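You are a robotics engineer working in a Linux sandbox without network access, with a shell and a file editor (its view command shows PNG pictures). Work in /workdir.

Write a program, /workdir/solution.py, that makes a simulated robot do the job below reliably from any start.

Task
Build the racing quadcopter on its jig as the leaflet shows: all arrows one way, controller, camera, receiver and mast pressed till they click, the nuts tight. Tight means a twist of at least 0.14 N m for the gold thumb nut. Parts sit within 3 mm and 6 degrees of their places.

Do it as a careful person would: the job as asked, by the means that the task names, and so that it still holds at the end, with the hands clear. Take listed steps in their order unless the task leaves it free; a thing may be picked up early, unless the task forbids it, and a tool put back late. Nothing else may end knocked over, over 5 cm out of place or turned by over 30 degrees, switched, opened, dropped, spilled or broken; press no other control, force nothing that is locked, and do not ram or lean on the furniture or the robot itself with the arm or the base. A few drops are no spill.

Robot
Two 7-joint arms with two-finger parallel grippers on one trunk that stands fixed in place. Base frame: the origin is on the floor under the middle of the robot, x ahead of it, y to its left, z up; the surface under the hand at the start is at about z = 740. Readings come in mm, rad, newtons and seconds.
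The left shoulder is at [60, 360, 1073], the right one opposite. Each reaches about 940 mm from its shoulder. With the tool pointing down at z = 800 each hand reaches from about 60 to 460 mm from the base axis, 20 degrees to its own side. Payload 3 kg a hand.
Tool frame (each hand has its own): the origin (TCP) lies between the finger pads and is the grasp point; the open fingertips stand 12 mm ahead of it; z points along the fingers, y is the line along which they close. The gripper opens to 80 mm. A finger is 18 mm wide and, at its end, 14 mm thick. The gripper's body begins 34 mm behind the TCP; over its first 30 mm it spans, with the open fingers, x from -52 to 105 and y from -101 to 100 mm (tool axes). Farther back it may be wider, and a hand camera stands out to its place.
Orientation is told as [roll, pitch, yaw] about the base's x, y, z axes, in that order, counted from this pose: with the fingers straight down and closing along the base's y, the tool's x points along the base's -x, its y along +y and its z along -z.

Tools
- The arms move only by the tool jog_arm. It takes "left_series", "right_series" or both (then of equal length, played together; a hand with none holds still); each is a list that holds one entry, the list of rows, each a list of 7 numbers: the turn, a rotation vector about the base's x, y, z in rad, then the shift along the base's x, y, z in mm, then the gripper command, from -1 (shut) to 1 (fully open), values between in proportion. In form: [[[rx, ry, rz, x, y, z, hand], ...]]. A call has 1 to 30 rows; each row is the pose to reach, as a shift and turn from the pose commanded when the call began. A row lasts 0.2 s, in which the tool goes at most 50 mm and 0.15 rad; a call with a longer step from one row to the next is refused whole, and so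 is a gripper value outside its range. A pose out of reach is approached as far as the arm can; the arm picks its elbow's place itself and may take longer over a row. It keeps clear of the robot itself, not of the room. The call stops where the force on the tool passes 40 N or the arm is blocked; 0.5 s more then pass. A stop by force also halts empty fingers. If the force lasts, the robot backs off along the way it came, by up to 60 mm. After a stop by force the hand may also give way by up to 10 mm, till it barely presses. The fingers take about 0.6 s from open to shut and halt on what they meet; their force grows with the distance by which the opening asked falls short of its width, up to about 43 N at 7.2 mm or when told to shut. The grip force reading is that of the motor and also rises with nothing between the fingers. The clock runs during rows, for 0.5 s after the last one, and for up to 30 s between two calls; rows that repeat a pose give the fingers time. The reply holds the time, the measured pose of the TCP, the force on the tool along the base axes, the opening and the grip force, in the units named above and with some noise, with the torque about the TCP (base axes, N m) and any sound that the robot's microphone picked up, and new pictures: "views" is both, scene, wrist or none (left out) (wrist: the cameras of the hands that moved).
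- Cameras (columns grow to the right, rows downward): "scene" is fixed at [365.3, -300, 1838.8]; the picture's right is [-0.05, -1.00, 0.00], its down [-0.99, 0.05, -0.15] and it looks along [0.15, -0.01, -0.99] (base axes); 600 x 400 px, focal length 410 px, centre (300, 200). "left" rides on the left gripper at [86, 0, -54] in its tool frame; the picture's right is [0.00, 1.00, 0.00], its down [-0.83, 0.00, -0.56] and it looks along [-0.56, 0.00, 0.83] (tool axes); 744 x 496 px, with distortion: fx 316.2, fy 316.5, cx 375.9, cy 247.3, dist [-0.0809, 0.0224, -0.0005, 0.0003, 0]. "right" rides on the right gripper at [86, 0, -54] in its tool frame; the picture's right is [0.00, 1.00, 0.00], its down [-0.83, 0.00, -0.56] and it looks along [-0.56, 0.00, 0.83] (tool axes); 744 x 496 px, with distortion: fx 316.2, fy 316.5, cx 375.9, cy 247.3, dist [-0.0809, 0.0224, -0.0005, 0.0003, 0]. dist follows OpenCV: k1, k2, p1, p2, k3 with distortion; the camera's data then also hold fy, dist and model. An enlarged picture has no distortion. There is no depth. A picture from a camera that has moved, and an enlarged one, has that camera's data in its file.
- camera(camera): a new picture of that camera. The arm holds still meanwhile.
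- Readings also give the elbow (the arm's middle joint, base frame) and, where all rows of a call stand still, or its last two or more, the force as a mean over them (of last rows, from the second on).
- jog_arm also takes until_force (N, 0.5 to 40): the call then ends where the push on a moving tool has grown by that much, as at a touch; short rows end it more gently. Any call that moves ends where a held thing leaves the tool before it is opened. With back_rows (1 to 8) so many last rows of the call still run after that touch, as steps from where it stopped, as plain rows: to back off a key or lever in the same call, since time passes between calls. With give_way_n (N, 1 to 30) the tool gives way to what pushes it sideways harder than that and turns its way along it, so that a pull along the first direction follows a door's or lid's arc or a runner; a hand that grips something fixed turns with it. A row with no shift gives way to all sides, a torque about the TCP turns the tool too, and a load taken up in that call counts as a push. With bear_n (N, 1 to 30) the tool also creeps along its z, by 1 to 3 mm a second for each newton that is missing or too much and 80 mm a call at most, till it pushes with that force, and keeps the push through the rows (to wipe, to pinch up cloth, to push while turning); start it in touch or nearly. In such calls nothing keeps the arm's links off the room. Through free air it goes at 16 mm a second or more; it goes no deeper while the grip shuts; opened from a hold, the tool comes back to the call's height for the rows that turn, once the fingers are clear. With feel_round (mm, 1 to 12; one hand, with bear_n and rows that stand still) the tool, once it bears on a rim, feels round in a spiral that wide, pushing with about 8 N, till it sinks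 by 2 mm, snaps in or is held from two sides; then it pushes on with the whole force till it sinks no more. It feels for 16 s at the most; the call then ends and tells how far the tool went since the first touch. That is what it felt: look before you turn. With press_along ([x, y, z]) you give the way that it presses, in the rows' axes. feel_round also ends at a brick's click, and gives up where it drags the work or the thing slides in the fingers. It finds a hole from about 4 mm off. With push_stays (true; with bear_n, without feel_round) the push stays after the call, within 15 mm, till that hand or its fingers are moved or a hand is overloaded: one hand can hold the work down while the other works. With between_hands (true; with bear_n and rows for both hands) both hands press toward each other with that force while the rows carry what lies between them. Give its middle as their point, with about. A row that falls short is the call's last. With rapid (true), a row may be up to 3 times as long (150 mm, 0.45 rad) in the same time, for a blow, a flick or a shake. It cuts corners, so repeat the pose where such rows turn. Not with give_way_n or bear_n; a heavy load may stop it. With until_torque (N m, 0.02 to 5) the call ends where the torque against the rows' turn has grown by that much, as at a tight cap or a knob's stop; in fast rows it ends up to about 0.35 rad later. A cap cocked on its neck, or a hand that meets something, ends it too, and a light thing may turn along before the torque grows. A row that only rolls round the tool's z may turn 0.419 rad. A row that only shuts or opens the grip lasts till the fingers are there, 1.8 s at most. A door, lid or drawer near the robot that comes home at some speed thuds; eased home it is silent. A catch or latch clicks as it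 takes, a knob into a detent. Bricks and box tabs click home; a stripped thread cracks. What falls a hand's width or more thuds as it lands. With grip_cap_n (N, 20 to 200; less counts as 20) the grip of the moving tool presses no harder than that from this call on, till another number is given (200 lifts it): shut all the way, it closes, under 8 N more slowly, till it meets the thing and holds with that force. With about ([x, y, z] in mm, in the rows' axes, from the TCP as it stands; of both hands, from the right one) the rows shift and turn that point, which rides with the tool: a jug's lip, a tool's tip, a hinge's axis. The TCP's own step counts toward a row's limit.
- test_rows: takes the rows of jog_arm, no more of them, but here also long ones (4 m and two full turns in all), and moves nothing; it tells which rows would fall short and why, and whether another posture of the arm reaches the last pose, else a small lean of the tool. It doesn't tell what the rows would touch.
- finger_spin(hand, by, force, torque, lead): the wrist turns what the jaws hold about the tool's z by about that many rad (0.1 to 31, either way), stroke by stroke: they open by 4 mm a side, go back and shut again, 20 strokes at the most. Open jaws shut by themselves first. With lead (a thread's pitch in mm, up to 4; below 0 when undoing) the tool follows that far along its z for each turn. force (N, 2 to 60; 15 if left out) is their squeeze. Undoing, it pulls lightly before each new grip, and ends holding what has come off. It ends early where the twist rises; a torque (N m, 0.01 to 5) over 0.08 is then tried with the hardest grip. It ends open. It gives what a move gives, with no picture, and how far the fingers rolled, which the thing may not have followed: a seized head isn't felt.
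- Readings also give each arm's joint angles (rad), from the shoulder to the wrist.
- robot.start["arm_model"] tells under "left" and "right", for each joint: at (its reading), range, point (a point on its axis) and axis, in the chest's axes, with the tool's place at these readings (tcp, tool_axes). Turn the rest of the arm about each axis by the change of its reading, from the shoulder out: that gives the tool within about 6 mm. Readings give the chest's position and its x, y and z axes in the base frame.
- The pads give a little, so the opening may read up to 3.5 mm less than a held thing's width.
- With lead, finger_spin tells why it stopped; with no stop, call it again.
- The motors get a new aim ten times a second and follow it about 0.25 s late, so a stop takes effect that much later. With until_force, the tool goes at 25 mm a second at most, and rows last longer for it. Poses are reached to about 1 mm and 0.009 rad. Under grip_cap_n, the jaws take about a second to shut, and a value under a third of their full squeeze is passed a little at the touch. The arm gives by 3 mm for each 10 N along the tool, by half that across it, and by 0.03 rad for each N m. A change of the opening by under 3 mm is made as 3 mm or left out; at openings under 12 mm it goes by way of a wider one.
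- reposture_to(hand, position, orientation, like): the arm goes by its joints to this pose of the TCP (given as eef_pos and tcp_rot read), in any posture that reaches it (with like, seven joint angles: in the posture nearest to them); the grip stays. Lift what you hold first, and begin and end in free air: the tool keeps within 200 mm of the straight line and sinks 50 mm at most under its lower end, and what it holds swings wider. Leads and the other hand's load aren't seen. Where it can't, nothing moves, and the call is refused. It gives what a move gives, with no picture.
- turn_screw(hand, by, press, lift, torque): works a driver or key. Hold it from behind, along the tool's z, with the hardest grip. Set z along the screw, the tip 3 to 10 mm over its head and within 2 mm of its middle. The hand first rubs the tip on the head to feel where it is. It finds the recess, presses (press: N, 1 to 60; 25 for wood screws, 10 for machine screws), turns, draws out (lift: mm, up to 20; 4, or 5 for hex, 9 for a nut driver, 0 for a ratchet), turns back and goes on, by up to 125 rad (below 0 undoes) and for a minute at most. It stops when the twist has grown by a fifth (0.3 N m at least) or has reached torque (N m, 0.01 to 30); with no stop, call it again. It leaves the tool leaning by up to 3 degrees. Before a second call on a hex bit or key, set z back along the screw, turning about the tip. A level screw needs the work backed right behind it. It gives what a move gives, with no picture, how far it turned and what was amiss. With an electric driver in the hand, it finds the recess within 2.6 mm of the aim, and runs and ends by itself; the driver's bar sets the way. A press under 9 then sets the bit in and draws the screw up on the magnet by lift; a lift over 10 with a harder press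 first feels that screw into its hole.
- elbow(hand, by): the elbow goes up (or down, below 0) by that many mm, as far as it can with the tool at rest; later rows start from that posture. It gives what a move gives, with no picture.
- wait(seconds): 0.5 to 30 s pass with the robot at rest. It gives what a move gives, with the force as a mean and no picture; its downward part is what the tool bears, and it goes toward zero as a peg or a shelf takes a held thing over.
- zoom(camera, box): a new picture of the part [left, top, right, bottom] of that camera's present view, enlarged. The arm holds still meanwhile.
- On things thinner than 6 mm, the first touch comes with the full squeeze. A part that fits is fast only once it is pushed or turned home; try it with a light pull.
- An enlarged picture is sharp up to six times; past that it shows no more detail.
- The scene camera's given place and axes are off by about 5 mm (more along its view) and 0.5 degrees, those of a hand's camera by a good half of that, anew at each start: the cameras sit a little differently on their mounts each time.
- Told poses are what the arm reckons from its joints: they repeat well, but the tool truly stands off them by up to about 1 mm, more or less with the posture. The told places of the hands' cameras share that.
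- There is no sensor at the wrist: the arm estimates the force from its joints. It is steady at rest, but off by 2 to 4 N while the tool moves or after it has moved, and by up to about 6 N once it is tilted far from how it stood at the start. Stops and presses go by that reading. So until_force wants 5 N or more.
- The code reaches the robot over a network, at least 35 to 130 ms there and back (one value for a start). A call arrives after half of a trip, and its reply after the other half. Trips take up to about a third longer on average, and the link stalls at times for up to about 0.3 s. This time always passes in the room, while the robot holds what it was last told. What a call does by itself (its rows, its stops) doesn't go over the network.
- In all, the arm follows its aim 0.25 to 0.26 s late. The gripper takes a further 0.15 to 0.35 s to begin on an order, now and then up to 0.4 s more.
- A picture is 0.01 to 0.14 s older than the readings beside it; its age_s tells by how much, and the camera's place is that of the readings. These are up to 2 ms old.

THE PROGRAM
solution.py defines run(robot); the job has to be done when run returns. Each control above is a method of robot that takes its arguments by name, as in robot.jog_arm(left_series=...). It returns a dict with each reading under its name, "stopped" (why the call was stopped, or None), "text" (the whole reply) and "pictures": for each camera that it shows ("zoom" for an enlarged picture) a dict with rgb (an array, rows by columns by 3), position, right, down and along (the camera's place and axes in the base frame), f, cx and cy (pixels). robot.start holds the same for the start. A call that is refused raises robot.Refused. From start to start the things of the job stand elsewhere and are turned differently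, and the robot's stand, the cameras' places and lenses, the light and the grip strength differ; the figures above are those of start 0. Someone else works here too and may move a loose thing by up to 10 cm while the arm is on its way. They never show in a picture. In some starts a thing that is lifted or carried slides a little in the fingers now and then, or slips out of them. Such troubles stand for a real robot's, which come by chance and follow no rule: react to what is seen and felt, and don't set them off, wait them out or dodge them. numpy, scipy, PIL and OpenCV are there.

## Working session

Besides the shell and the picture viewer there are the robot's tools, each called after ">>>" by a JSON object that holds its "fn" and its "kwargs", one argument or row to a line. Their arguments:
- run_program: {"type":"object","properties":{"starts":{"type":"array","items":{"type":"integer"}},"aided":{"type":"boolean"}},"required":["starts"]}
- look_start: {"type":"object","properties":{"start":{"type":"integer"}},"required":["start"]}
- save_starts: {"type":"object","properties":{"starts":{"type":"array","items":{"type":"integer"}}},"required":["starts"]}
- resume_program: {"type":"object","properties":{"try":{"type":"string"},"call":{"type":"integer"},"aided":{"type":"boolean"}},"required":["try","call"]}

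Start 0 reads:
t: 0.0
left_eef_pos: [484.1, -36.5, 1012.6]
left_tcp_rot: [0.0, 0.0, 0.0]
left_force: [0.0, 0.0, 0.0]
left_wrist_torque: [0.0, 0.0, 0.0]
left_width: 80.0
left_finger_force: 0.1
left_joint angles: [0.661, 0.157, 0.093, 2.026, -0.017, 0.958, 0.764]
left_elbow: [158.1, 274.1, 1372.0]
right_eef_pos: [443.9, -463.2, 1029.0]
right_tcp_rot: [0.0, 0.002, 0.002]
right_force: [0.0, 0.0, 0.0]
right_wrist_torque: [0.0, 0.0, 0.0]
right_width: 80.0
right_finger_force: 0.1
right_joint angles: [-0.274, -0.407, 0.01, 2.608, 0.005, 0.942, -0.269]
right_elbow: [13.0, -345.9, 1395.9]
chest position: [0.1, -0.0, 1072.9]
chest axes: [[1.0, 0.0004, 0.0], [-0.0004, 1.0, 0.0], [0.0, 0.0, 1.0]]
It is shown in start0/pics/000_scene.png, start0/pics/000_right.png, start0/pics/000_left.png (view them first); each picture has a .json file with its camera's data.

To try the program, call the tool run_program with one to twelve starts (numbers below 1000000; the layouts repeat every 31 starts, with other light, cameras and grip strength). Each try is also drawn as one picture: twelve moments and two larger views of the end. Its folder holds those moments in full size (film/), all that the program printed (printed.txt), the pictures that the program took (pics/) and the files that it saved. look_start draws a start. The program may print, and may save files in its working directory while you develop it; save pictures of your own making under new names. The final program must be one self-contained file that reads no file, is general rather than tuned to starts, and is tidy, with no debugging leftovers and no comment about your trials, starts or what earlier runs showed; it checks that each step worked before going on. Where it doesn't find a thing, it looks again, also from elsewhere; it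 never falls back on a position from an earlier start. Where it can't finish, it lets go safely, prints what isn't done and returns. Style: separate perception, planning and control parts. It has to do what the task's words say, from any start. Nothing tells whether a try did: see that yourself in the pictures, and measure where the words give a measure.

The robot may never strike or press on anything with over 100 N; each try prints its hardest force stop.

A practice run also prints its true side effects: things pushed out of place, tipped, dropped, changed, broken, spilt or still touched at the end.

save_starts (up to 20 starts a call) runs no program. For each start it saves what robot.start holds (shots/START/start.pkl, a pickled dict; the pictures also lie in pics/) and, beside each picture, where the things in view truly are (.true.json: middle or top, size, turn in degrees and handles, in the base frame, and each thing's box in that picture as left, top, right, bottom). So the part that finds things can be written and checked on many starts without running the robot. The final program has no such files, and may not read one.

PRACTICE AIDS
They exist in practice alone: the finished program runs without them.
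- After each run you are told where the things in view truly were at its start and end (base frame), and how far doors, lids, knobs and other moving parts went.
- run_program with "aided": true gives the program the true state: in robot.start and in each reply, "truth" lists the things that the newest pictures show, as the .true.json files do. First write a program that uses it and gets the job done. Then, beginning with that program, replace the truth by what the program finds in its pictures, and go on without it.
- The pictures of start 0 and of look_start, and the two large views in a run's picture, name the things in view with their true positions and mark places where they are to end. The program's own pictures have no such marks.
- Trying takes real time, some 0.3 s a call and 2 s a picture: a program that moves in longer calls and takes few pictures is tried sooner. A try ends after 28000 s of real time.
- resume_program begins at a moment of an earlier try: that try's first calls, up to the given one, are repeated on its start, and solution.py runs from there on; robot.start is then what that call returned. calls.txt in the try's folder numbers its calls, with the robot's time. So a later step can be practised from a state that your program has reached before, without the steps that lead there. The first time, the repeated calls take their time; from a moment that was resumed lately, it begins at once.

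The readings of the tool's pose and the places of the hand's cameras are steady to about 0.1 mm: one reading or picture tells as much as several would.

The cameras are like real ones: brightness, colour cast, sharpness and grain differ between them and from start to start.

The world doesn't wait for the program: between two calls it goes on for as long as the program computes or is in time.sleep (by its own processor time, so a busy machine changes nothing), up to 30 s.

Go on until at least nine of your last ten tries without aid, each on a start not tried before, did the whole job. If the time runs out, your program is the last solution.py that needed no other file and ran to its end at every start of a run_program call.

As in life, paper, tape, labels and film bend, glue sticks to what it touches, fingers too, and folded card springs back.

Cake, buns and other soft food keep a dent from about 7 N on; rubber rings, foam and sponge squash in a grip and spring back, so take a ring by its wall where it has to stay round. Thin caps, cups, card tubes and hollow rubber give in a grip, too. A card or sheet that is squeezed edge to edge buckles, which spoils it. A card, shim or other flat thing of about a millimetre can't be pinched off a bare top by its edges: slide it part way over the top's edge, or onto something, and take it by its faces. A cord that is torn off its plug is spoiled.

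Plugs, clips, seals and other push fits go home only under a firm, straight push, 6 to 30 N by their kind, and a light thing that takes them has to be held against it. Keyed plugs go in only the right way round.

```bash
cd /workdir; ls -laR . | head -50; cat start0/pics/*.json; nproc; free -g; python3 -c "import cv2, scipy, numpy; print(cv2.__version__, scipy.__version__, numpy.__version__)"; pip list 2>/dev/null
```

```text
.:
total 16
drwxr-xr-x  4 agent agent 4096 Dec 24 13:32 .
drwxr-xr-x 22 root  root  4096 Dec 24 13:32 ..
drwxr-xr-x  2 agent agent 4096 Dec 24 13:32 pics
drwxr-xr-x  3 agent agent 4096 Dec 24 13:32 start0

./pics:
total 8
drwxr-xr-x 2 agent agent 4096 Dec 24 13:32 .
drwxr-xr-x 4 agent agent 4096 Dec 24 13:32 ..

./start0:
total 12
drwxr-xr-x 3 agent agent 4096 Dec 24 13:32 .
drwxr-xr-x 4 agent agent 4096 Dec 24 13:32 ..
drwxr-xr-x 2 agent agent 4096 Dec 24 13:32 pics

./start0/pics:
total 1372
drwxr-xr-x 2 agent agent   4096 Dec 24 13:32 .
drwxr-xr-x 3 agent agent   4096 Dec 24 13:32 ..
-rw-r--r-- 1 agent agent    273 Jan  1  1970 000_left.json
-rw-r--r-- 1 agent agent 486477 Jan  1  1970 000_left.png
-rw-r--r-- 1 agent agent    273 Jan  1  1970 000_right.json
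-rw-r--r-- 1 agent agent 568368 Jan  1  1970 000_right.png
-rw-r--r-- 1 agent agent    195 Jan  1  1970 000_scene.json
-rw-r--r-- 1 agent agent 324143 Jan  1  1970 000_scene.png
{"position": [397.2, -36.1, 1065.0], "right": [-0.0008, 1.0, -0.0004], "down": [0.8275, 0.0009, 0.5614], "along": [0.5614, 0.0001, -0.8275], "f": 316.2, "cx": 375.9, "cy": 247.3, "fy": 316.5, "dist": [-0.0809, 0.0224, -0.0005, 0.0003, 0], "model": "radial", "age_s": 0.022}{"position": [356.5, -463.5, 1083.4], "right": [-0.0019, 1.0, 0.0001], "down": [0.8285, 0.0014, 0.5599], "along": [0.5598, 0.0012, -0.8285], "f": 316.2, "cx": 375.9, "cy": 247.3, "fy": 316.5, "dist": [-0.0809, 0.0224, -0.0005, 0.0003, 0], "model": "radial", "age_s": 0.041}{"position": [365.3, -300.0, 1838.8], "right": [-0.0516, -0.9987, 0.0], "down": [-0.9867, 0.051, -0.1544], "along": [0.1542, -0.008, -0.988], "f": 409.9, "cx": 300.0, "cy": 200.0, "age_s": 0.026}2
               total        used        free      shared  buff/cache   available
Mem:               3           0           3           0           0           3
Swap:              0           0           0
4.12.0 1.16.1 2.3.5
```

View /workdir/start0/pics/000_scene.png

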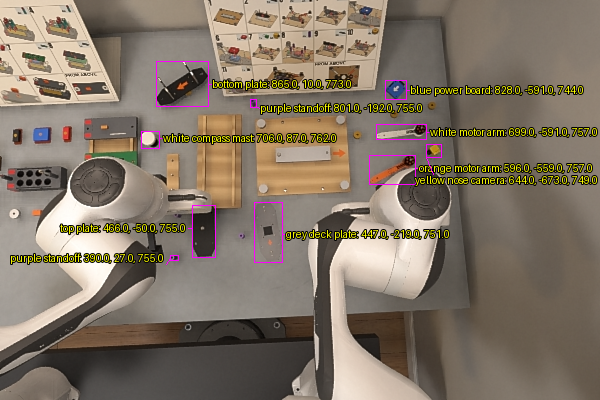

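View /workdir/start0/pics/000_right.png

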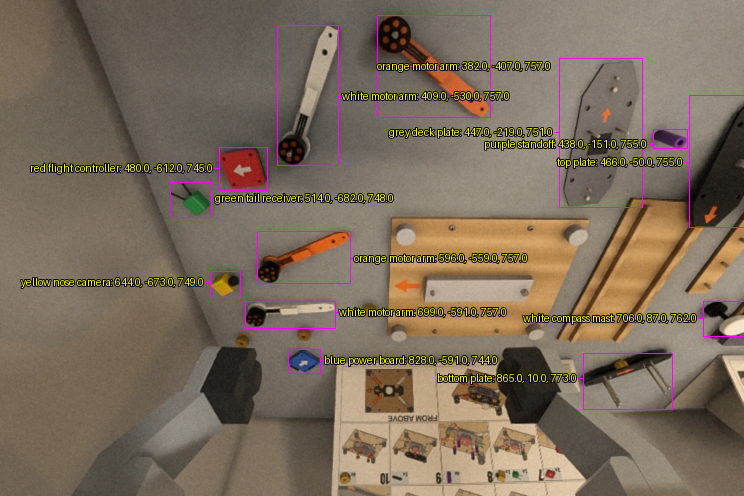

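View /workdir/start0/pics/000_left.png

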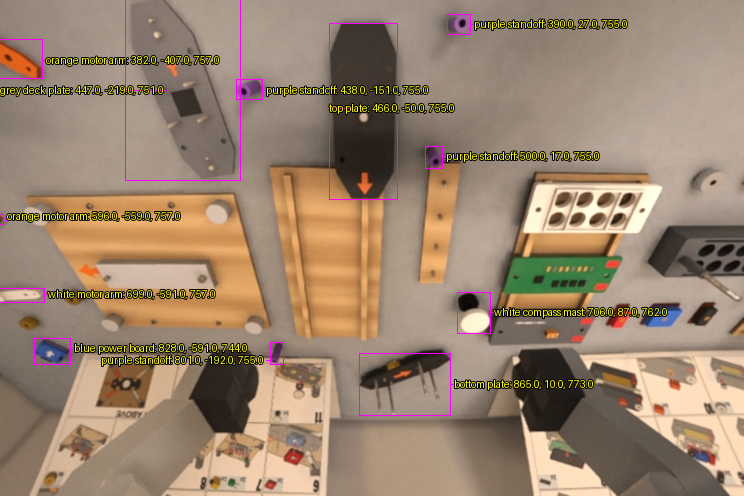

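>>> {"fn": "save_starts", "kwargs": {
  "starts": [0,1,2,3,4,5,6,7,8,9,10,11,12,13,14,15]
}}

```text
shots/0: start.pkl, pics/000_scene.true.json, pics/000_right.true.json, pics/000_left.true.json
shots/1: start.pkl, pics/000_scene.true.json, pics/000_right.true.json, pics/000_left.true.json
shots/2: start.pkl, pics/000_scene.true.json, pics/000_right.true.json, pics/000_left.true.json
shots/3: start.pkl, pics/000_scene.true.json, pics/000_right.true.json, pics/000_left.true.json
shots/4: start.pkl, pics/000_scene.true.json, pics/000_right.true.json, pics/000_left.true.json
shots/5: start.pkl, pics/000_scene.true.json, pics/000_right.true.json, pics/000_left.true.json
shots/6: start.pkl, pics/000_scene.true.json, pics/000_right.true.json, pics/000_left.true.json
shots/7: start.pkl, pics/000_scene.true.json, pics/000_right.true.json, pics/000_left.true.json
shots/8: start.pkl, pics/000_scene.true.json, pics/000_right.true.json, pics/000_left.true.json
shots/9: start.pkl, pics/000_scene.true.json, pics/000_right.true.json, pics/000_left.true.json
shots/10: start.pkl, pics/000_scene.true.json, pics/000_right.true.json, pics/000_left.true.json
shots/11: start.pkl, pics/000_scene.true.json, pics/000_right.true.json, pics/000_left.true.json
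shots/12: start.pkl, pics/000_scene.true.json, pics/000_right.true.json, pics/000_left.true.json
shots/13: start.pkl, pics/000_scene.true.json, pics/000_right.true.json, pics/000_left.true.json
shots/14: start.pkl, pics/000_scene.true.json, pics/000_right.true.json, pics/000_left.true.json
shots/15: start.pkl, pics/000_scene.true.json, pics/000_right.true.json, pics/000_left.true.json
```

>>> {"fn": "look_start", "kwargs": {
  "start": 1
}}

```text
t: 0.0
left_eef_pos: [529.3, 98.9, 1051.0]
left_tcp_rot: [0.0, 0.0, 0.0]
left_force: [0.0, 0.0, 0.0]
left_wrist_torque: [0.0, 0.0, 0.0]
left_width: 80.1
left_finger_force: 0.1
left_joint angles: [0.384, -0.01, 0.124, 2.136, 0.002, 1.018, 0.508]
left_elbow: [129.1, 321.0, 1389.9]
right_eef_pos: [615.8, -327.6, 1047.5]
right_tcp_rot: [0.0, 0.0, 0.002]
right_force: [0.0, 0.0, 0.0]
right_wrist_torque: [0.0, 0.0, 0.0]
right_width: 80.1
right_finger_force: 0.1
right_joint angles: [0.093, 0.049, -0.033, 2.07, 0.002, 1.023, 0.056]
right_elbow: [158.0, -354.1, 1384.9]
chest position: [0.0, 0.1, 1072.9]
chest axes: [[1.0, 0.0004, 0.0], [-0.0004, 1.0, 0.0], [0.0, 0.0, 1.0]]
pictures: runs/002_start1/pics/000_scene.png, runs/002_start1/pics/000_right.png, runs/002_start1/pics/000_left.png
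```

```bash
cd /workdir; ls -R shots/0; for c in scene left right; do cat shots/0/pics/000_$c.true.json; echo; done; python3 -c "
import pickle
d=pickle.load(open('shots/0/start.pkl','rb'))
for k,v in d.items():
    if k=='pictures':
        for c,p in v.items(): print(c,{a:(b if a!='rgb' else b.shape) for a,b in p.items()})
    else: print(k,repr(v))
"
```

```text
shots/0:
pics
start.pkl

shots/0/pics:
000_left.json
000_left.png
000_left.true.json
000_right.json
000_right.png
000_right.true.json
000_scene.json
000_scene.png
000_scene.true.json
{"time_s": 0.0, "things": [{"name": "bottom plate", "centre": [865.0, 10.0, 773.0], "size": [155.0, 58.0, 52.0], "yaw": 122.0, "tilt": 16, "foot_top_z": [740.0, 806.0], "box": [156, 61, 208, 106]}, {"name": "orange motor arm", "centre": [596.0, -559.0, 757.0], "size": [132.0, 31.0, 34.0], "yaw": -65.0, "tilt": 0, "foot_top_z": [740.0, 774.0], "box": [369, 155, 415, 184]}, {"name": "orange motor arm", "centre": [382.0, -407.0, 757.0], "size": [132.0, 31.0, 34.0], "yaw": -124.0, "tilt": 0, "foot_top_z": [740.0, 774.0]}, {"name": "white motor arm", "centre": [409.0, -530.0, 757.0], "size": [132.0, 31.0, 34.0], "yaw": -24.0, "tilt": 0, "foot_top_z": [740.0, 774.0]}, {"name": "white motor arm", "centre": [699.0, -591.0, 757.0], "size": [132.0, 31.0, 34.0], "yaw": -85.0, "tilt": 0, "foot_top_z": [740.0, 774.0], "box": [376, 124, 426, 139]}, {"name": "grey deck plate", "centre": [447.0, -219.0, 751.0], "size": [155.0, 58.0, 22.0], "yaw": -172.0, "tilt": 0, "foot_top_z": [740.0, 762.0], "box": [254, 202, 282, 262]}, {"name": "blue power board", "centre": [828.0, -591.0, 744.0], "size": [50.0, 41.0, 9.0], "yaw": 133.0, "tilt": 0, "foot_top_z": [740.0, 749.0], "box": [385, 80, 406, 99]}, {"name": "purple standoff", "centre": [801.0, -192.0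, 755.0], "size": [12.0, 12.0, 30.0], "yaw": -158.0, "tilt": 0, "foot_top_z": [740.0, 770.0], "box": [250, 99, 256, 107]}, {"name": "purple standoff", "centre": [438.0, -151.0, 755.0], "size": [12.0, 12.0, 30.0], "yaw": -21.0, "tilt": 0, "foot_top_z": [740.0, 770.0]}, {"name": "purple standoff", "centre": [390.0, 27.0, 755.0], "size": [12.0, 12.0, 30.0], "yaw": 102.0, "tilt": 0, "foot_top_z": [740.0, 770.0], "box": [170, 255, 178, 260]}, {"name": "purple standoff", "centre": [500.0, 17.0, 755.0], "size": [12.0, 12.0, 30.0], "yaw": 179.0, "tilt": 0, "foot_top_z": [740.0, 770.0]}, {"name": "top plate", "centre": [466.0, -50.0, 755.0], "size": [155.0, 58.0, 12.0], "yaw": 0.0, "tilt": 6, "foot_top_z": [740.0, 769.0], "box": [192, 205, 215, 257]}, {"name": "red flight controller", "centre": [480.0, -612.0, 745.0], "size": [41.0, 41.0, 10.0], "yaw": -83.0, "tilt": 0, "foot_top_z": [740.0, 750.0]}, {"name": "yellow nose camera", "centre": [644.0, -673.0, 749.0], "size": [31.0, 19.0, 24.0], "yaw": 120.0, "tilt": 90, "foot_top_z": [740.0, 759.0], "box": [426, 144, 441, 157]}, {"name": "green tail receiver", "centre": [514.0, -682.0, 748.0], "size": [39.0, 25.0, 16.0], "yaw": 31.0, "tilt": 0, "foot_top_z": [740.0, 756.0]}, {"name": "white compass mast", "centre": [706.0, 87.0, 762.0], "size": [38.0, 38.0, 44.0], "yaw": 77.0, "tilt": 0, "foot_top_z": [740.0, 784.0], "box": [141, 131, 159, 148]}]}
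{"time_s": 0.0, "things": [{"name": "bottom plate", "centre": [865.0, 10.0, 773.0], "size": [155.0, 58.0, 52.0], "yaw": 122.0, "tilt": 16, "foot_top_z": [740.0, 806.0], "box": [359, 353, 450, 415]}, {"name": "orange motor arm", "centre": [596.0, -559.0, 757.0], "size": [132.0, 31.0, 34.0], "yaw": -65.0, "tilt": 0, "foot_top_z": [740.0, 774.0], "box": [-2, 214, 3, 224]}, {"name": "orange motor arm", "centre": [382.0, -407.0, 757.0], "size": [132.0, 31.0, 34.0], "yaw": -124.0, "tilt": 0, "foot_top_z": [740.0, 774.0], "box": [-3, 39, 42, 78]}, {"name": "white motor arm", "centre": [409.0, -530.0, 757.0], "size": [132.0, 31.0, 34.0], "yaw": -24.0, "tilt": 0, "foot_top_z": [740.0, 774.0]}, {"name": "white motor arm", "centre": [699.0, -591.0, 757.0], "size": [132.0, 31.0, 34.0], "yaw": -85.0, "tilt": 0, "foot_top_z": [740.0, 774.0], "box": [-1, 288, 44, 302]}, {"name": "grey deck plate", "centre": [447.0, -219.0, 751.0], "size": [155.0, 58.0, 22.0], "yaw": -172.0, "tilt": 0, "foot_top_z": [740.0, 762.0], "box": [125, -5, 240, 180]}, {"name": "blue power board", "centre": [828.0, -591.0, 744.0], "size": [50.0, 41.0, 9.0], "yaw": 133.0, "tilt": 0, "foot_top_z": [740.0, 749.0], "box": [34, 338, 70, 364]}, {"name": "purple standoff", "centre": [801.0, -192.0, 755.0], "size": [12.0, 12.0, 30.0], "yaw": -158.0, "tilt": 0, "foot_top_z": [740.0, 770.0], "box": [270, 342, 283, 364]}, {"name": "purple standoff", "centre": [438.0, -151.0, 755.0], "size": [12.0, 12.0, 30.0], "yaw": -21.0, "tilt": 0, "foot_top_z": [740.0, 770.0], "box": [236, 79, 262, 99]}, {"name": "purple standoff", "centre": [390.0, 27.0, 755.0], "size": [12.0, 12.0, 30.0], "yaw": 102.0, "tilt": 0, "foot_top_z": [740.0, 770.0], "box": [447, 14, 470, 34]}, {"name": "purple standoff", "centre": [500.0, 17.0, 755.0], "size":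 [12.0, 12.0, 30.0], "yaw": 179.0, "tilt": 0, "foot_top_z": [740.0, 770.0], "box": [425, 146, 442, 168]}, {"name": "top plate", "centre": [466.0, -50.0, 755.0], "size": [155.0, 58.0, 12.0], "yaw": 0.0, "tilt": 6, "foot_top_z": [740.0, 769.0], "box": [329, 23, 397, 199]}, {"name": "red flight controller", "centre": [480.0, -612.0, 745.0], "size": [41.0, 41.0, 10.0], "yaw": -83.0, "tilt": 0, "foot_top_z": [740.0, 750.0]}, {"name": "yellow nose camera", "centre": [644.0, -673.0, 749.0], "size": [31.0, 19.0, 24.0], "yaw": 120.0, "tilt": 90, "foot_top_z": [740.0, 759.0]}, {"name": "green tail receiver", "centre": [514.0, -682.0, 748.0], "size": [39.0, 25.0, 16.0], "yaw": 31.0, "tilt": 0, "foot_top_z": [740.0, 756.0]}, {"name": "white compass mast", "centre": [706.0, 87.0, 762.0], "size": [38.0, 38.0, 44.0], "yaw": 77.0, "tilt": 0, "foot_top_z": [740.0, 784.0], "box": [457, 292, 490, 333]}]}
{"time_s": 0.0, "things": [{"name": "bottom plate", "centre": [865.0, 10.0, 773.0], "size": [155.0, 58.0, 52.0], "yaw": 122.0, "tilt": 16, "foot_top_z": [740.0, 806.0], "box": [583, 353, 672, 409]}, {"name": "orange motor arm", "centre": [596.0, -559.0, 757.0], "size": [132.0, 31.0, 34.0], "yaw": -65.0, "tilt": 0, "foot_top_z": [740.0, 774.0], "box": [257, 231, 350, 283]}, {"name": "orange motor arm", "centre": [382.0, -407.0, 757.0], "size": [132.0, 31.0, 34.0], "yaw": -124.0, "tilt": 0, "foot_top_z": [740.0, 774.0], "box": [377, 15, 490, 117]}, {"name": "white motor arm", "centre": [409.0, -530.0, 757.0], "size": [132.0, 31.0, 34.0], "yaw": -24.0, "tilt": 0, "foot_top_z": [740.0, 774.0], "box": [277, 25, 338, 165]}, {"name": "white motor arm", "centre": [699.0, -591.0, 757.0], "size": [132.0, 31.0, 34.0], "yaw": -85.0, "tilt": 0, "foot_top_z": [740.0, 774.0], "box": [245, 301, 335, 328]},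 {"name": "grey deck plate", "centre": [447.0, -219.0, 751.0], "size": [155.0, 58.0, 22.0], "yaw": -172.0, "tilt": 0, "foot_top_z": [740.0, 762.0], "box": [559, 58, 642, 207]}, {"name": "blue power board", "centre": [828.0, -591.0, 744.0], "size": [50.0, 41.0, 9.0], "yaw": 133.0, "tilt": 0, "foot_top_z": [740.0, 749.0], "box": [288, 349, 320, 373]}, {"name": "purple standoff", "centre": [801.0, -192.0, 755.0], "size": [12.0, 12.0, 30.0], "yaw": -158.0, "tilt": 0, "foot_top_z": [740.0, 770.0]}, {"name": "purple standoff", "centre": [438.0, -151.0, 755.0], "size": [12.0, 12.0, 30.0], "yaw": -21.0, "tilt": 0, "foot_top_z": [740.0, 770.0], "box": [653, 129, 687, 148]}, {"name": "purple standoff", "centre": [390.0, 27.0, 755.0], "size": [12.0, 12.0, 30.0], "yaw": 102.0, "tilt": 0, "foot_top_z": [740.0, 770.0]}, {"name": "purple standoff", "centre": [500.0, 17.0, 755.0], "size": [12.0, 12.0, 30.0], "yaw": 179.0, "tilt": 0, "foot_top_z": [740.0, 770.0]}, {"name": "top plate", "centre": [466.0, -50.0, 755.0], "size": [155.0, 58.0, 12.0], "yaw": 0.0, "tilt": 6, "foot_top_z": [740.0, 769.0], "box": [689, 95, 754, 227]}, {"name": "red flight controller", "centre": [480.0, -612.0, 745.0], "size": [41.0, 41.0, 10.0], "yaw": -83.0, "tilt": 0, "foot_top_z": [740.0, 750.0], "box": [219, 147, 267, 190]}, {"name": "yellow nose camera", "centre": [644.0, -673.0, 749.0], "size": [31.0, 19.0, 24.0], "yaw": 120.0, "tilt": 90, "foot_top_z": [740.0, 759.0], "box": [210, 271, 240, 297]}, {"name": "green tail receiver", "centre": [514.0, -682.0, 748.0], "size": [39.0, 25.0, 16.0], "yaw": 31.0, "tilt": 0, "foot_top_z": [740.0, 756.0], "box": [170, 182, 211, 217]}, {"name": "white compass mast", "centre": [706.0, 87.0, 762.0], "size": [38.0, 38.0, 44.0], "yaw": 77.0, "tilt": 0, "foot_top_z": [740.0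, 784.0], "box": [703, 301, 752, 336]}]}
stopped None
text 't: 0.0\nleft_eef_pos: [484.1, -36.5, 1012.6]\nleft_tcp_rot: [0.0, 0.0, 0.0]\nleft_force: [0.0, 0.0, 0.0]\nleft_wrist_torque: [0.0, 0.0, 0.0]\nleft_width: 80.0\nleft_finger_force: 0.1\nleft_joint angles: [0.661, 0.157, 0.093, 2.026, -0.017, 0.958, 0.764]\nleft_elbow: [158.1, 274.1, 1372.0]\nright_eef_pos: [443.9, -463.2, 1029.0]\nright_tcp_rot: [0.0, 0.002, 0.002]\nright_force: [0.0, 0.0, 0.0]\nright_wrist_torque: [0.0, 0.0, 0.0]\nright_width: 80.0\nright_finger_force: 0.1\nright_joint angles: [-0.274, -0.407, 0.01, 2.608, 0.005, 0.942, -0.269]\nright_elbow: [13.0, -345.9, 1395.9]\nchest position: [0.1, -0.0, 1072.9]\nchest axes: [[1.0, 0.0004, 0.0], [-0.0004, 1.0, 0.0], [0.0, 0.0, 1.0]]'
t 0.0
left_eef_pos [484.1, -36.5, 1012.6]
left_tcp_rot [0.0, 0.0, 0.0]
left_force [0.0, 0.0, 0.0]
left_wrist_torque [0.0, 0.0, 0.0]
left_width 80.0
left_finger_force 0.1
left_joint angles [0.661, 0.157, 0.093, 2.026, -0.017, 0.958, 0.764]
left_elbow [158.1, 274.1, 1372.0]
right_eef_pos [443.9, -463.2, 1029.0]
right_tcp_rot [0.0, 0.002, 0.002]
right_force [0.0, 0.0, 0.0]
right_wrist_torque [0.0, 0.0, 0.0]
right_width 80.0
right_finger_force 0.1
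right_joint angles [-0.274, -0.407, 0.01, 2.608, 0.005, 0.942, -0.269]
right_elbow [13.0, -345.9, 1395.9]
chest position [0.1, -0.0, 1072.9]
chest axes [[1.0, 0.0004, 0.0], [-0.0004, 1.0, 0.0], [0.0, 0.0, 1.0]]
scene {'position': array([ 365.3, -300. , 1838.8]), 'right': array([-0.0516, -0.9987,  0.    ]), 'down': array([-0.9867,  0.051 , -0.1544]), 'along': array([ 0.1542, -0.008 , -0.988 ]), 'f': 409.9, 'cx': 300.0, 'cy': 200.0, 'age_s': 0.026, 'rgb': (400, 600, 3)}
right {'position': array([ 356.5, -463.5, 1083.4]), 'right': array([-1.9e-03,  1.0e+00,  1.0e-04]), 'down': array([0.8285, 0.0014, 0.5599]), 'along': array([ 0.5598,  0.0012, -0.8285]), 'f': 316.2, 'cx': 375.9, 'cy': 247.3, 'fy': 316.5, 'dist': array([-0.0809,  0.0224, -0.0005,  0.0003,  0.    ]), 'model': 'radial', 'age_s': 0.041, 'rgb': (496, 744, 3)}
left {'position': array([ 397.2,  -36.1, 1065. ]), 'right': array([-8.e-04,  1.e+00, -4.e-04]), 'down': array([0.8275, 0.0009, 0.5614]), 'along': array([ 5.614e-01,  1.000e-04, -8.275e-01]), 'f': 316.2, 'cx': 375.9, 'cy': 247.3, 'fy': 316.5, 'dist': array([-0.0809,  0.0224, -0.0005,  0.0003,  0.    ]), 'model': 'radial', 'age_s': 0.022, 'rgb': (496, 744, 3)}
arm_model {'left': {'at': [0.662, 0.15691, 0.0932, 2.02598, -0.01815, 0.95871, 0.76445], 'range': [[-2.86234, 2.86234], [-1.72788, 1.72788], [-2.86234, 2.86234], [0.10472, 3.03687], [-2.86234, 2.86234], [-0.57596, 3.12414], [-3.64774, 2.07694]], 'point': [[60.0, 360.0, 0.0], [60.0, 360.0, 0.0], [99.0, 329.6, 312.1], [158.2, 273.7, 299.3], [420.4, 24.4, 146.4], [420.4, 24.4, 146.4], [484.0, -36.6, 39.4]], 'axis': [[0.0, 0.0, -1.0], [0.6148, 0.7887, 0.0], [-0.1233, 0.0961, -0.9877], [0.6846, 0.7288, -0.0146], [-0.591, 0.5667, 0.5741], [0.6922, 0.7217, 0.0002], [-0.0006, 0.0003, 1.0]], 'slides': [False, False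, False, False, False, False, False], 'tcp': [484.0, -36.6, -60.6], 'tool_axes': [[-1.0, 0.0, -0.0006], [0.0, 1.0, -0.0003], [0.0006, -0.0003, -1.0]]}, 'right': {'at': [-0.27437, -0.40596, 0.011, 2.607, 0.00541, 0.94195, -0.26826], 'range': [[-2.86234, 2.86234], [-1.72788, 1.72788], [-2.86234, 2.86234], [0.10472, 3.03687], [-2.86234, 2.86234], [-0.57596, 3.12414], [-3.64774, 2.07694]], 'point': [[60.0, -360.0, 0.0], [60.0, -360.0, 0.0], [-60.1, -326.2, 290.3], [13.1, -345.9, 322.9], [359.3, -440.2, 163.2], [359.3, -440.2, 163.2], [444.0, -463.4, 56.1]], 'axis': [[0.0, 0.0, 1.0], [0.2709, 0.9626, 0.0], [-0.3801, 0.107, 0.9187], [0.2611, 0.9653, -0.0043], [0.7792, -0.2134, -0.5894], [0.2642, 0.9645, 0.0], [-0.0014, 0.0004, -1.0]], 'slides': [False, False, False, False, False, False, False], 'tcp': [443.9, -463.4, -43.9], 'tool_axes': [[-1.0, -0.0009, 0.0014], [-0.0009, 1.0, 0.0004], [-0.0014, 0.0004, -1.0]]}}
```

View /workdir/runs/002_start1/pics/000_scene.png

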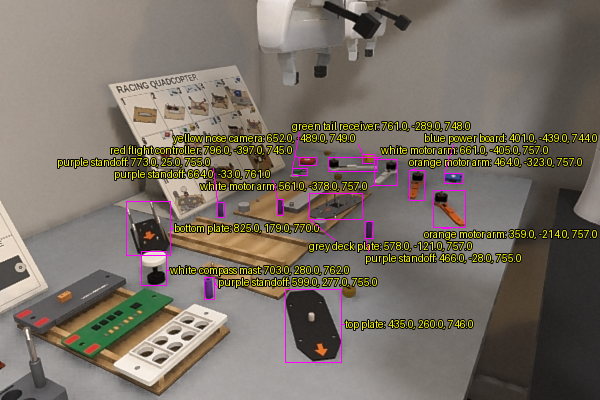

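>>> {"fn": "save_starts", "kwargs": {
  "starts": [16,17,18,19,20,21,22,23,24,25,26,27,28,29,30]
}}

```text
shots/16: start.pkl, pics/000_scene.true.json, pics/000_right.true.json, pics/000_left.true.json
shots/17: start.pkl, pics/000_scene.true.json, pics/000_right.true.json, pics/000_left.true.json
shots/18: start.pkl, pics/000_scene.true.json, pics/000_right.true.json, pics/000_left.true.json
shots/19: start.pkl, pics/000_scene.true.json, pics/000_right.true.json, pics/000_left.true.json
shots/20: start.pkl, pics/000_scene.true.json, pics/000_right.true.json, pics/000_left.true.json
shots/21: start.pkl, pics/000_scene.true.json, pics/000_right.true.json, pics/000_left.true.json
shots/22: start.pkl, pics/000_scene.true.json, pics/000_right.true.json, pics/000_left.true.json
shots/23: start.pkl, pics/000_scene.true.json, pics/000_right.true.json, pics/000_left.true.json
shots/24: start.pkl, pics/000_scene.true.json, pics/000_right.true.json, pics/000_left.true.json
shots/25: start.pkl, pics/000_scene.true.json, pics/000_right.true.json, pics/000_left.true.json
shots/26: start.pkl, pics/000_scene.true.json, pics/000_right.true.json, pics/000_left.true.json
shots/27: start.pkl, pics/000_scene.true.json, pics/000_right.true.json, pics/000_left.true.json
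shots/28: start.pkl, pics/000_scene.true.json, pics/000_right.true.json, pics/000_left.true.json
shots/29: start.pkl, pics/000_scene.true.json, pics/000_right.true.json, pics/000_left.true.json
shots/30: start.pkl, pics/000_scene.true.json, pics/000_right.true.json, pics/000_left.true.json
```

```bash
cd /workdir; mkdir -p tmp; cat > tmp/mont.py <<'E'
import cv2, numpy as np, sys
def montage(files, cols, out, scale=1.0, labels=None):
    ims=[cv2.imread(f) if isinstance(f,str) else f for f in files]
    h=max(i.shape[0] for i in ims); w=max(i.shape[1] for i in ims)
    rows=(len(ims)+cols-1)//cols
    M=np.zeros((rows*h,cols*w,3),np.uint8)
    for k,i in enumerate(ims):
        i=i.copy()
        if labels: cv2.putText(i,str(labels[k]),(5,20),0,0.7,(0,255,255),2)
        M[k//cols*h:k//cols*h+i.shape[0],k%cols*w:k%cols*w+i.shape[1]]=i
    if scale!=1: M=cv2.resize(M,None,fx=scale,fy=scale,interpolation=cv2.INTER_AREA)
    cv2.imwrite(out,M)
E
python3 -c "
import sys; sys.path.insert(0,'tmp')
from mont import *
montage([f'shots/{i}/pics/000_scene.png' for i in range(12)],3,'tmp/m.png',1,list(range(12)))
"
```

```text
(no output)
```

View /workdir/tmp/m.png

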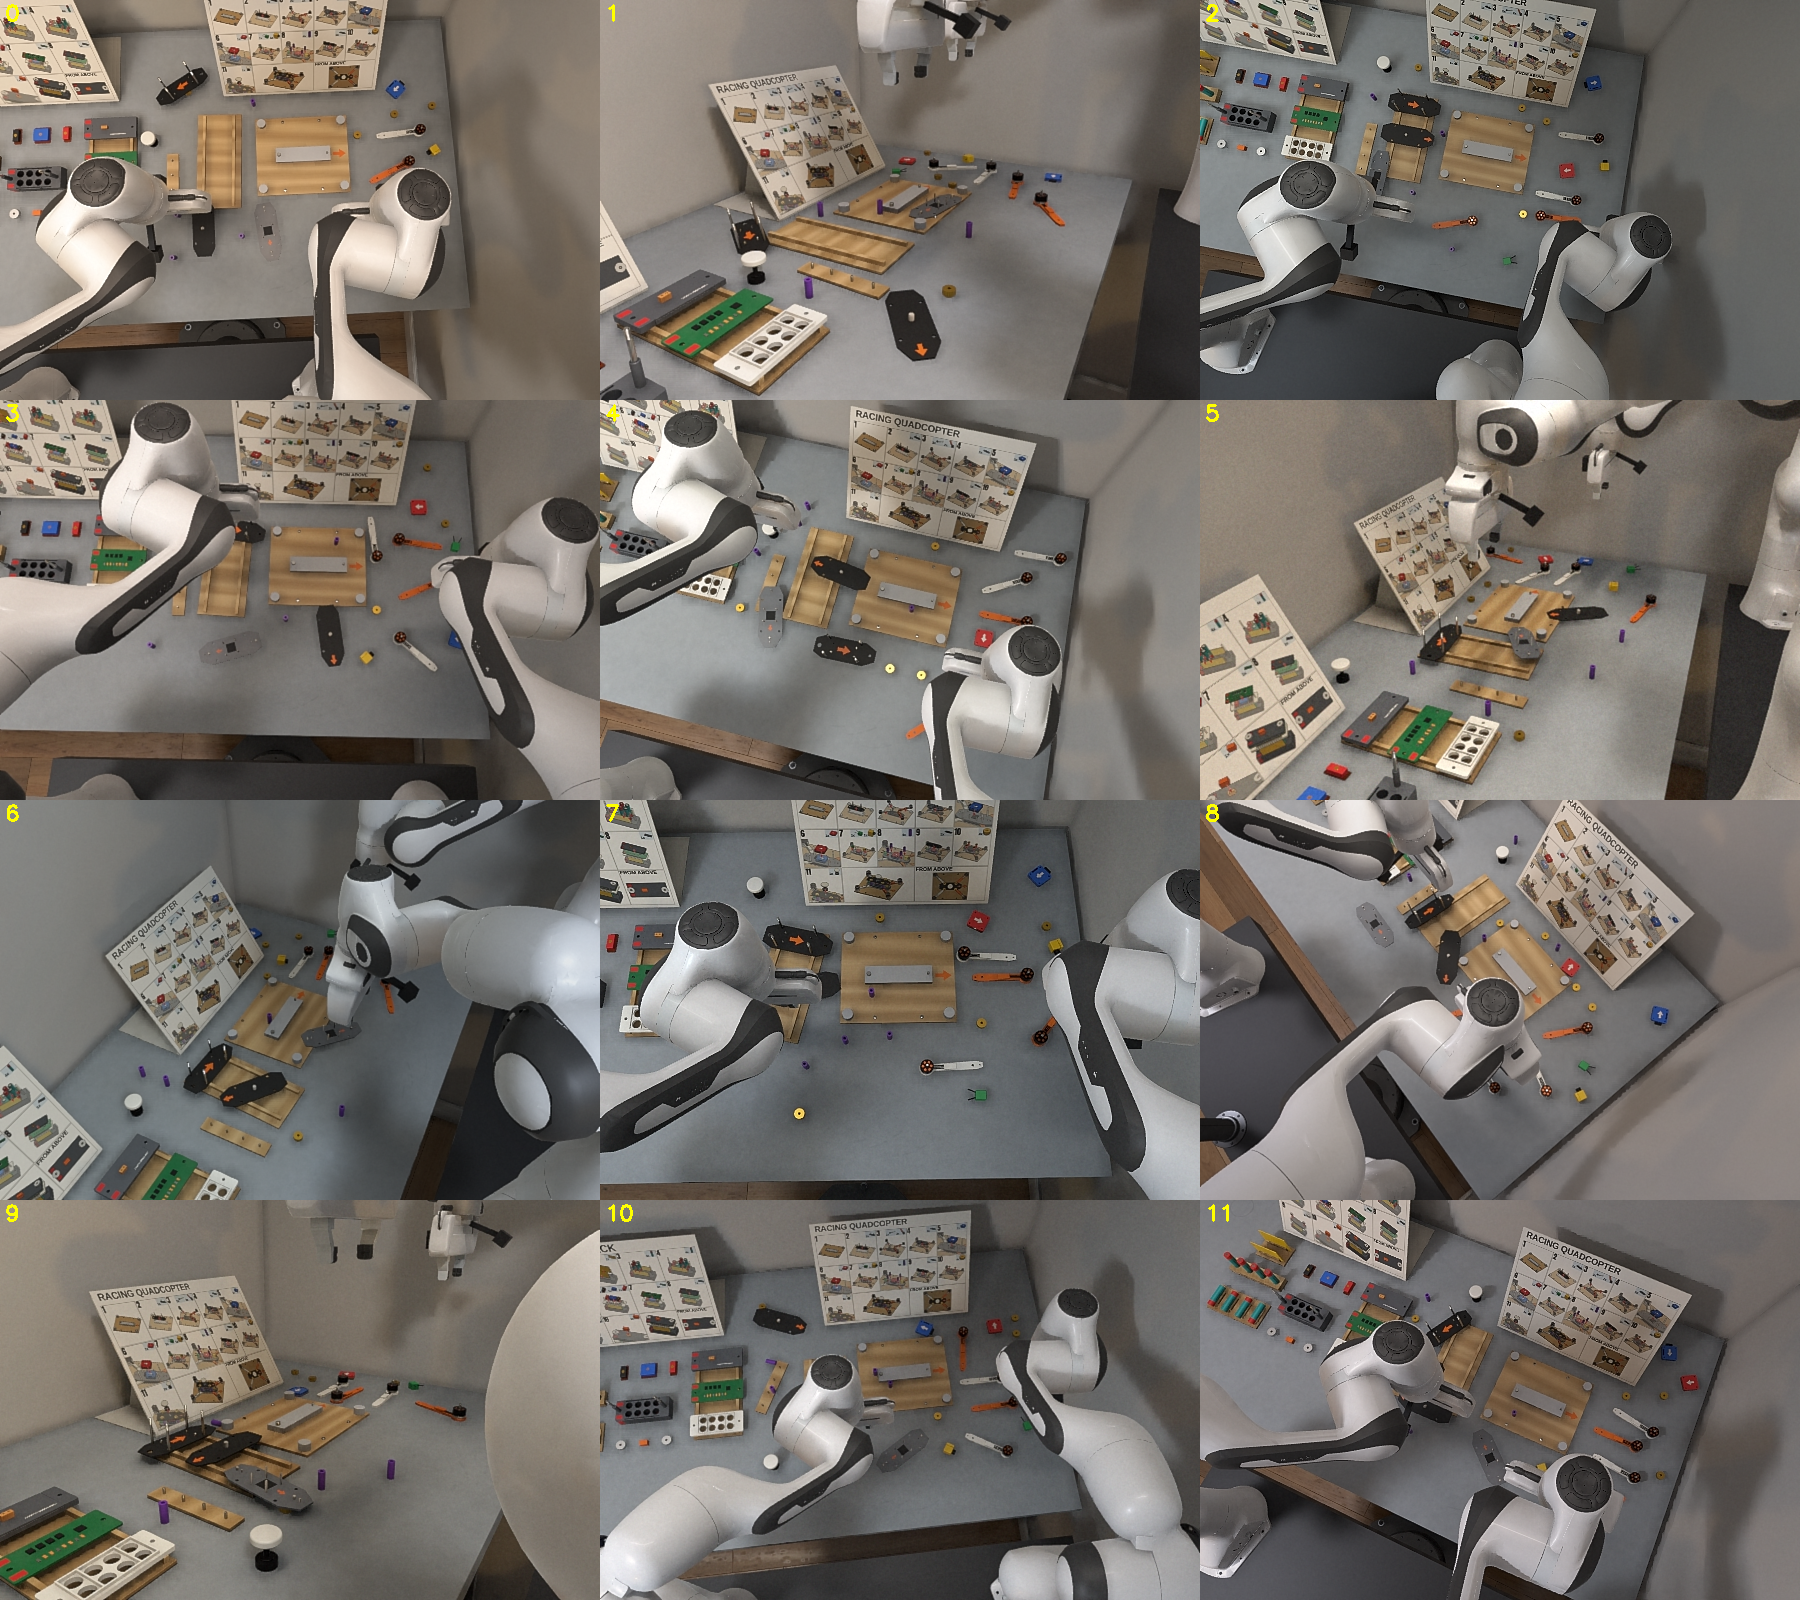

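```bash
cd /workdir; cat > solution.py <<'E'
import numpy as np, cv2
def run(robot):
    print([k for k in dir(robot) if not k.startswith('_')])
    print(robot.start.keys())
    print(robot.start.get('truth'))
    r=robot.zoom(camera='scene', box=[240,0,450,140])
    print(r.keys(), r['text'])
    p=r['pictures']['zoom']; print({k:(v if k!='rgb' else v.shape) for k,v in p.items()})
    for j in range(3):
        for i in range(3):
            robot.zoom(camera='scene', box=[240+i*60,0+j*48,240+i*60+90,j*48+60])
E
python3 - <<'E'
import json,glob,pickle
for s in range(31):
    d=pickle.load(open(f'shots/{s}/start.pkl','rb'))
    th={}
    for c in ['scene','left','right']:
        for t in json.load(open(f'shots/{s}/pics/000_{c}.true.json'))['things']:
            th[(t['name'],tuple(t['centre']))]=t
    print(s,len(th),d['chest position'],d['pictures']['scene']['position'],d['pictures']['left']['f'], d['left_eef_pos'],d['right_eef_pos'])
    print('   ',[(t['name'].split()[0]+'_'+t['name'].split()[-1][:2],t['tilt'],int(t['foot_top_z'][0])) for t in th.values() if t['tilt']>0 or t['foot_top_z'][0]>741])
E
```

```text
0 16 [0.1, -0.0, 1072.9] [ 365.3 -300.  1838.8] 316.2 [484.1, -36.5, 1012.6] [443.9, -463.2, 1029.0]
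    [('bottom_pl', 16, 740), ('top_pl', 6, 740), ('yellow_ca', 90, 740)]
1 16 [0.0, 0.1, 1072.9] [ 172.3  749.  1134. ] 316.2 [529.3, 98.9, 1051.0] [615.8, -327.6, 1047.5]
    [('bottom_pl', 8, 740), ('grey_pl', 0, 746), ('purple_st', 0, 746), ('yellow_ca', 90, 740)]
2 16 [-0.2, -0.1, 1072.9] [ 364.4 -314.7 1902.9] 316.2 [409.3, -33.6, 1075.7] [437.4, -540.1, 986.3]
    [('bottom_pl', 0, 755), ('grey_pl', 17, 740), ('top_pl', 0, 755), ('yellow_ca', 90, 740)]
3 16 [-0.1, -0.1, 1073.1] [ 256.3  -76.4 1846.6] 316.2 [613.7, 98.8, 1087.1] [504.2, -402.7, 1066.0]
    [('bottom_pl', 0, 755), ('purple_st', 0, 746), ('top_pl', 2, 740), ('yellow_ca', 90, 740)]
4 16 [0.2, -0.0, 1072.9] [ 316.9 -190.8 1863.2] 316.2 [637.6, 184.5, 1055.9] [461.1, -330.6, 991.4]
    [('grey_pl', 9, 738), ('purple_st', 0, 746), ('top_pl', 6, 746), ('yellow_ca', 90, 740)]
5 16 [-0.1, 0.1, 1072.9] [ 233.4 1045.1 1424.9] 316.2 [610.0, 192.9, 1049.6] [520.7, -354.8, 1013.1]
    [('bottom_pl', 0, 755), ('grey_pl', 6, 745), ('top_pl', 3, 740), ('yellow_ca', 90, 740)]
6 16 [0.0, -0.0, 1073.0] [ 181.6  738.7 1783.4] 316.2 [408.6, 36.9, 1052.0] [510.3, -315.3, 1044.6]
    [('bottom_pl', 0, 755), ('grey_pl', 4, 739), ('purple_st', 0, 746), ('top_pl', 0, 755), ('yellow_ca', 90, 740)]
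7 16 [0.1, 0.0, 1072.9] [ 214.5 -113.9 1840.1] 316.2 [506.1, 102.1, 997.7] [487.5, -425.6, 1090.4]
    [('bottom_pl', 0, 755), ('purple_st', 0, 746), ('top_pl', 7, 745), ('yellow_ca', 90, 740)]
8 16 [-0.1, -0.0, 1073.1] [ 372.5 -406.1 1827. ] 316.2 [581.8, 135.3, 1000.2] [458.0, -284.5, 1027.8]
    [('bottom_pl', 19, 740), ('purple_st', 0, 746), ('top_pl', 7, 739), ('yellow_ca', 90, 740)]
9 16 [0.1, -0.0, 1072.9] [ 135.7  557.2 1117.5] 316.2 [408.9, 33.0, 1092.4] [439.3, -478.6, 1033.5]
    [('bottom_pl', 0, 755), ('grey_pl', 2, 751), ('purple_st', 90, 738), ('top_pl', 0, 755), ('yellow_ca', 90, 740)]
10 16 [-0.1, 0.0, 1072.8] [  36.7  -31.4 2163. ] 316.2 [409.2, 33.3, 1053.0] [490.8, -395.5, 1058.1]
    [('bottom_pl', 23, 738), ('purple_st', 0, 746), ('purple_st', 102, 738), ('purple_st', 0, 746), ('purple_st', 0, 746), ('top_pl', 7, 738), ('yellow_ca', 90, 740)]
11 16 [-0.2, 0.0, 1073.0] [ 323.6 -265.9 1909.8] 316.2 [484.3, -24.7, 1042.5] [404.0, -333.1, 1077.4]
    [('bottom_pl', 14, 738), ('purple_st', 0, 746), ('top_pl', 21, 740), ('yellow_ca', 90, 740)]
12 16 [-0.1, -0.1, 1072.9] [ 251.3  680.7 1275.8] 316.2 [645.9, 44.4, 1045.5] [518.1, -381.5, 1047.7]
    [('bottom_pl', 0, 755), ('top_pl', 4, 745), ('yellow_ca', 90, 740)]
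13 16 [0.0, 0.0, 1073.1] [ 357.1 -122.1 1863.2] 316.2 [409.0, 36.4, 1065.2] [428.3, -353.7, 1022.7]
    [('bottom_pl', 0, 755), ('grey_pl', 18, 740), ('top_pl', 0, 755), ('yellow_ca', 90, 740)]
14 16 [-0.1, 0.0, 1073.1] [ 219.7 -347.9 2153. ] 316.2 [619.8, 177.7, 987.1] [527.2, -295.9, 984.5]
    [('bottom_pl', 0, 755), ('grey_pl', 0, 755), ('top_pl', 3, 740), ('yellow_ca', 90, 740)]
15 16 [0.1, 0.1, 1072.9] [  98.5  657.  1122.6] 316.2 [612.2, 9.8, 1068.1] [472.0, -363.2, 1008.3]
    [('bottom_pl', 0, 755), ('grey_pl', 21, 740), ('yellow_ca', 90, 740)]
16 16 [-0.2, 0.1, 1073.0] [ 264.  -117.5 1790.3] 316.2 [666.6, 121.3, 992.6] [523.2, -442.2, 1000.0]
    [('bottom_pl', 0, 755), ('purple_st', 0, 746), ('purple_st', 90, 738), ('purple_st', 0, 746), ('top_pl', 0, 755), ('yellow_ca', 90, 740)]
17 16 [0.0, -0.1, 1072.9] [ 318.   812.1 1225.2] 316.2 [515.8, 1.7, 1015.9] [455.6, -405.4, 1063.6]
    [('bottom_pl', 5, 739), ('top_pl', 13, 746), ('yellow_ca', 90, 740)]
18 16 [0.1, 0.1, 1073.1] [  75.9  641.5 1265.5] 316.2 [480.9, 61.6, 1034.6] [518.0, -380.1, 1081.5]
    [('bottom_pl', 7, 740), ('grey_pl', 23, 740), ('purple_st', 0, 746), ('top_pl', 0, 755), ('yellow_ca', 90, 740)]
19 16 [-0.0, -0.1, 1073.2] [ 370.5 -337.7 1857.3] 316.2 [553.3, 25.3, 1053.6] [384.5, -381.1, 989.5]
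    [('bottom_pl', 0, 755), ('grey_pl', 3, 739), ('top_pl', 0, 755), ('yellow_ca', 90, 740)]
20 16 [0.1, -0.1, 1073.0] [ 164.4 -123.9 2248.7] 316.2 [478.7, -77.6, 1019.4] [392.3, -522.1, 1033.5]
    [('grey_pl', 23, 739), ('purple_st', 0, 746), ('top_pl', 0, 755), ('yellow_ca', 90, 740)]
21 16 [-0.0, -0.2, 1073.0] [ 237.2  466.9 2009.2] 316.2 [409.4, 32.2, 1087.1] [414.5, -386.7, 1058.2]
    [('bottom_pl', 0, 755), ('purple_st', 0, 746), ('top_pl', 0, 746), ('yellow_ca', 90, 740)]
22 16 [0.0, -0.0, 1073.0] [ 359.7 -332.7 1900. ] 316.2 [566.3, 19.0, 990.8] [409.4, -532.5, 1047.7]
    [('bottom_pl', 0, 755), ('grey_pl', 7, 742), ('purple_st', 0, 746), ('purple_st', 0, 746), ('top_pl', 0, 755), ('yellow_ca', 90, 740)]
23 16 [0.1, 0.1, 1073.2] [ 344.4  -40.5 1855.8] 316.2 [555.2, 24.3, 1061.0] [491.8, -433.1, 989.4]
    [('bottom_pl', 0, 755), ('top_pl', 0, 755), ('yellow_ca', 90, 740)]
24 16 [-0.2, 0.1, 1073.1] [ 423.    83.5 1860.9] 316.2 [631.4, 4.7, 1040.6] [477.9, -362.6, 1024.6]
    [('bottom_pl', 6, 740), ('grey_pl', 0, 755), ('top_pl', 0, 755), ('yellow_ca', 90, 740)]
25 16 [-0.1, -0.0, 1072.9] [ 160.7  173.6 2198.2] 316.2 [478.5, 79.7, 1006.0] [413.7, -362.6, 1070.3]
    [('grey_pl', 0, 755), ('purple_st', 0, 746), ('purple_st', 0, 746), ('top_pl', 1, 754), ('yellow_ca', 90, 740)]
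26 16 [-0.1, -0.1, 1073.0] [ 380.5   59.6 1853.6] 316.2 [590.3, 108.6, 983.2] [500.4, -321.6, 1002.3]
    [('grey_pl', 7, 739), ('purple_st', 0, 746), ('top_pl', 0, 755), ('yellow_ca', 90, 740)]
27 16 [0.2, -0.1, 1073.1] [ 361.8 -273.  1892.6] 316.2 [561.8, 104.8, 1046.0] [456.5, -443.9, 1003.4]
    [('bottom_pl', 11, 745), ('grey_pl', 3, 740), ('yellow_ca', 90, 740)]
28 16 [0.2, 0.3, 1073.1] [ 327.6 -282.2 1887.6] 316.2 [507.3, 113.1, 985.5] [433.8, -312.0, 1068.9]
    [('bottom_pl', 0, 755), ('grey_pl', 21, 740), ('purple_st', 0, 746), ('top_pl', 0, 755), ('yellow_ca', 90, 740)]
29 16 [0.1, -0.2, 1073.0] [  65.8   61.3 2122.3] 316.2 [557.4, 21.0, 1014.0] [410.7, -341.9, 1069.1]
    [('bottom_pl', 14, 738), ('purple_st', 0, 746), ('top_pl', 2, 740), ('yellow_ca', 90, 740)]
30 16 [0.1, 0.1, 1073.1] [ 406.3  145.  1774.1] 316.2 [478.1, 80.8, 1052.2] [495.2, -327.3, 993.4]
    [('bottom_pl', 23, 740), ('purple_st', 0, 746), ('top_pl', 8, 745), ('yellow_ca', 90, 740)]
```

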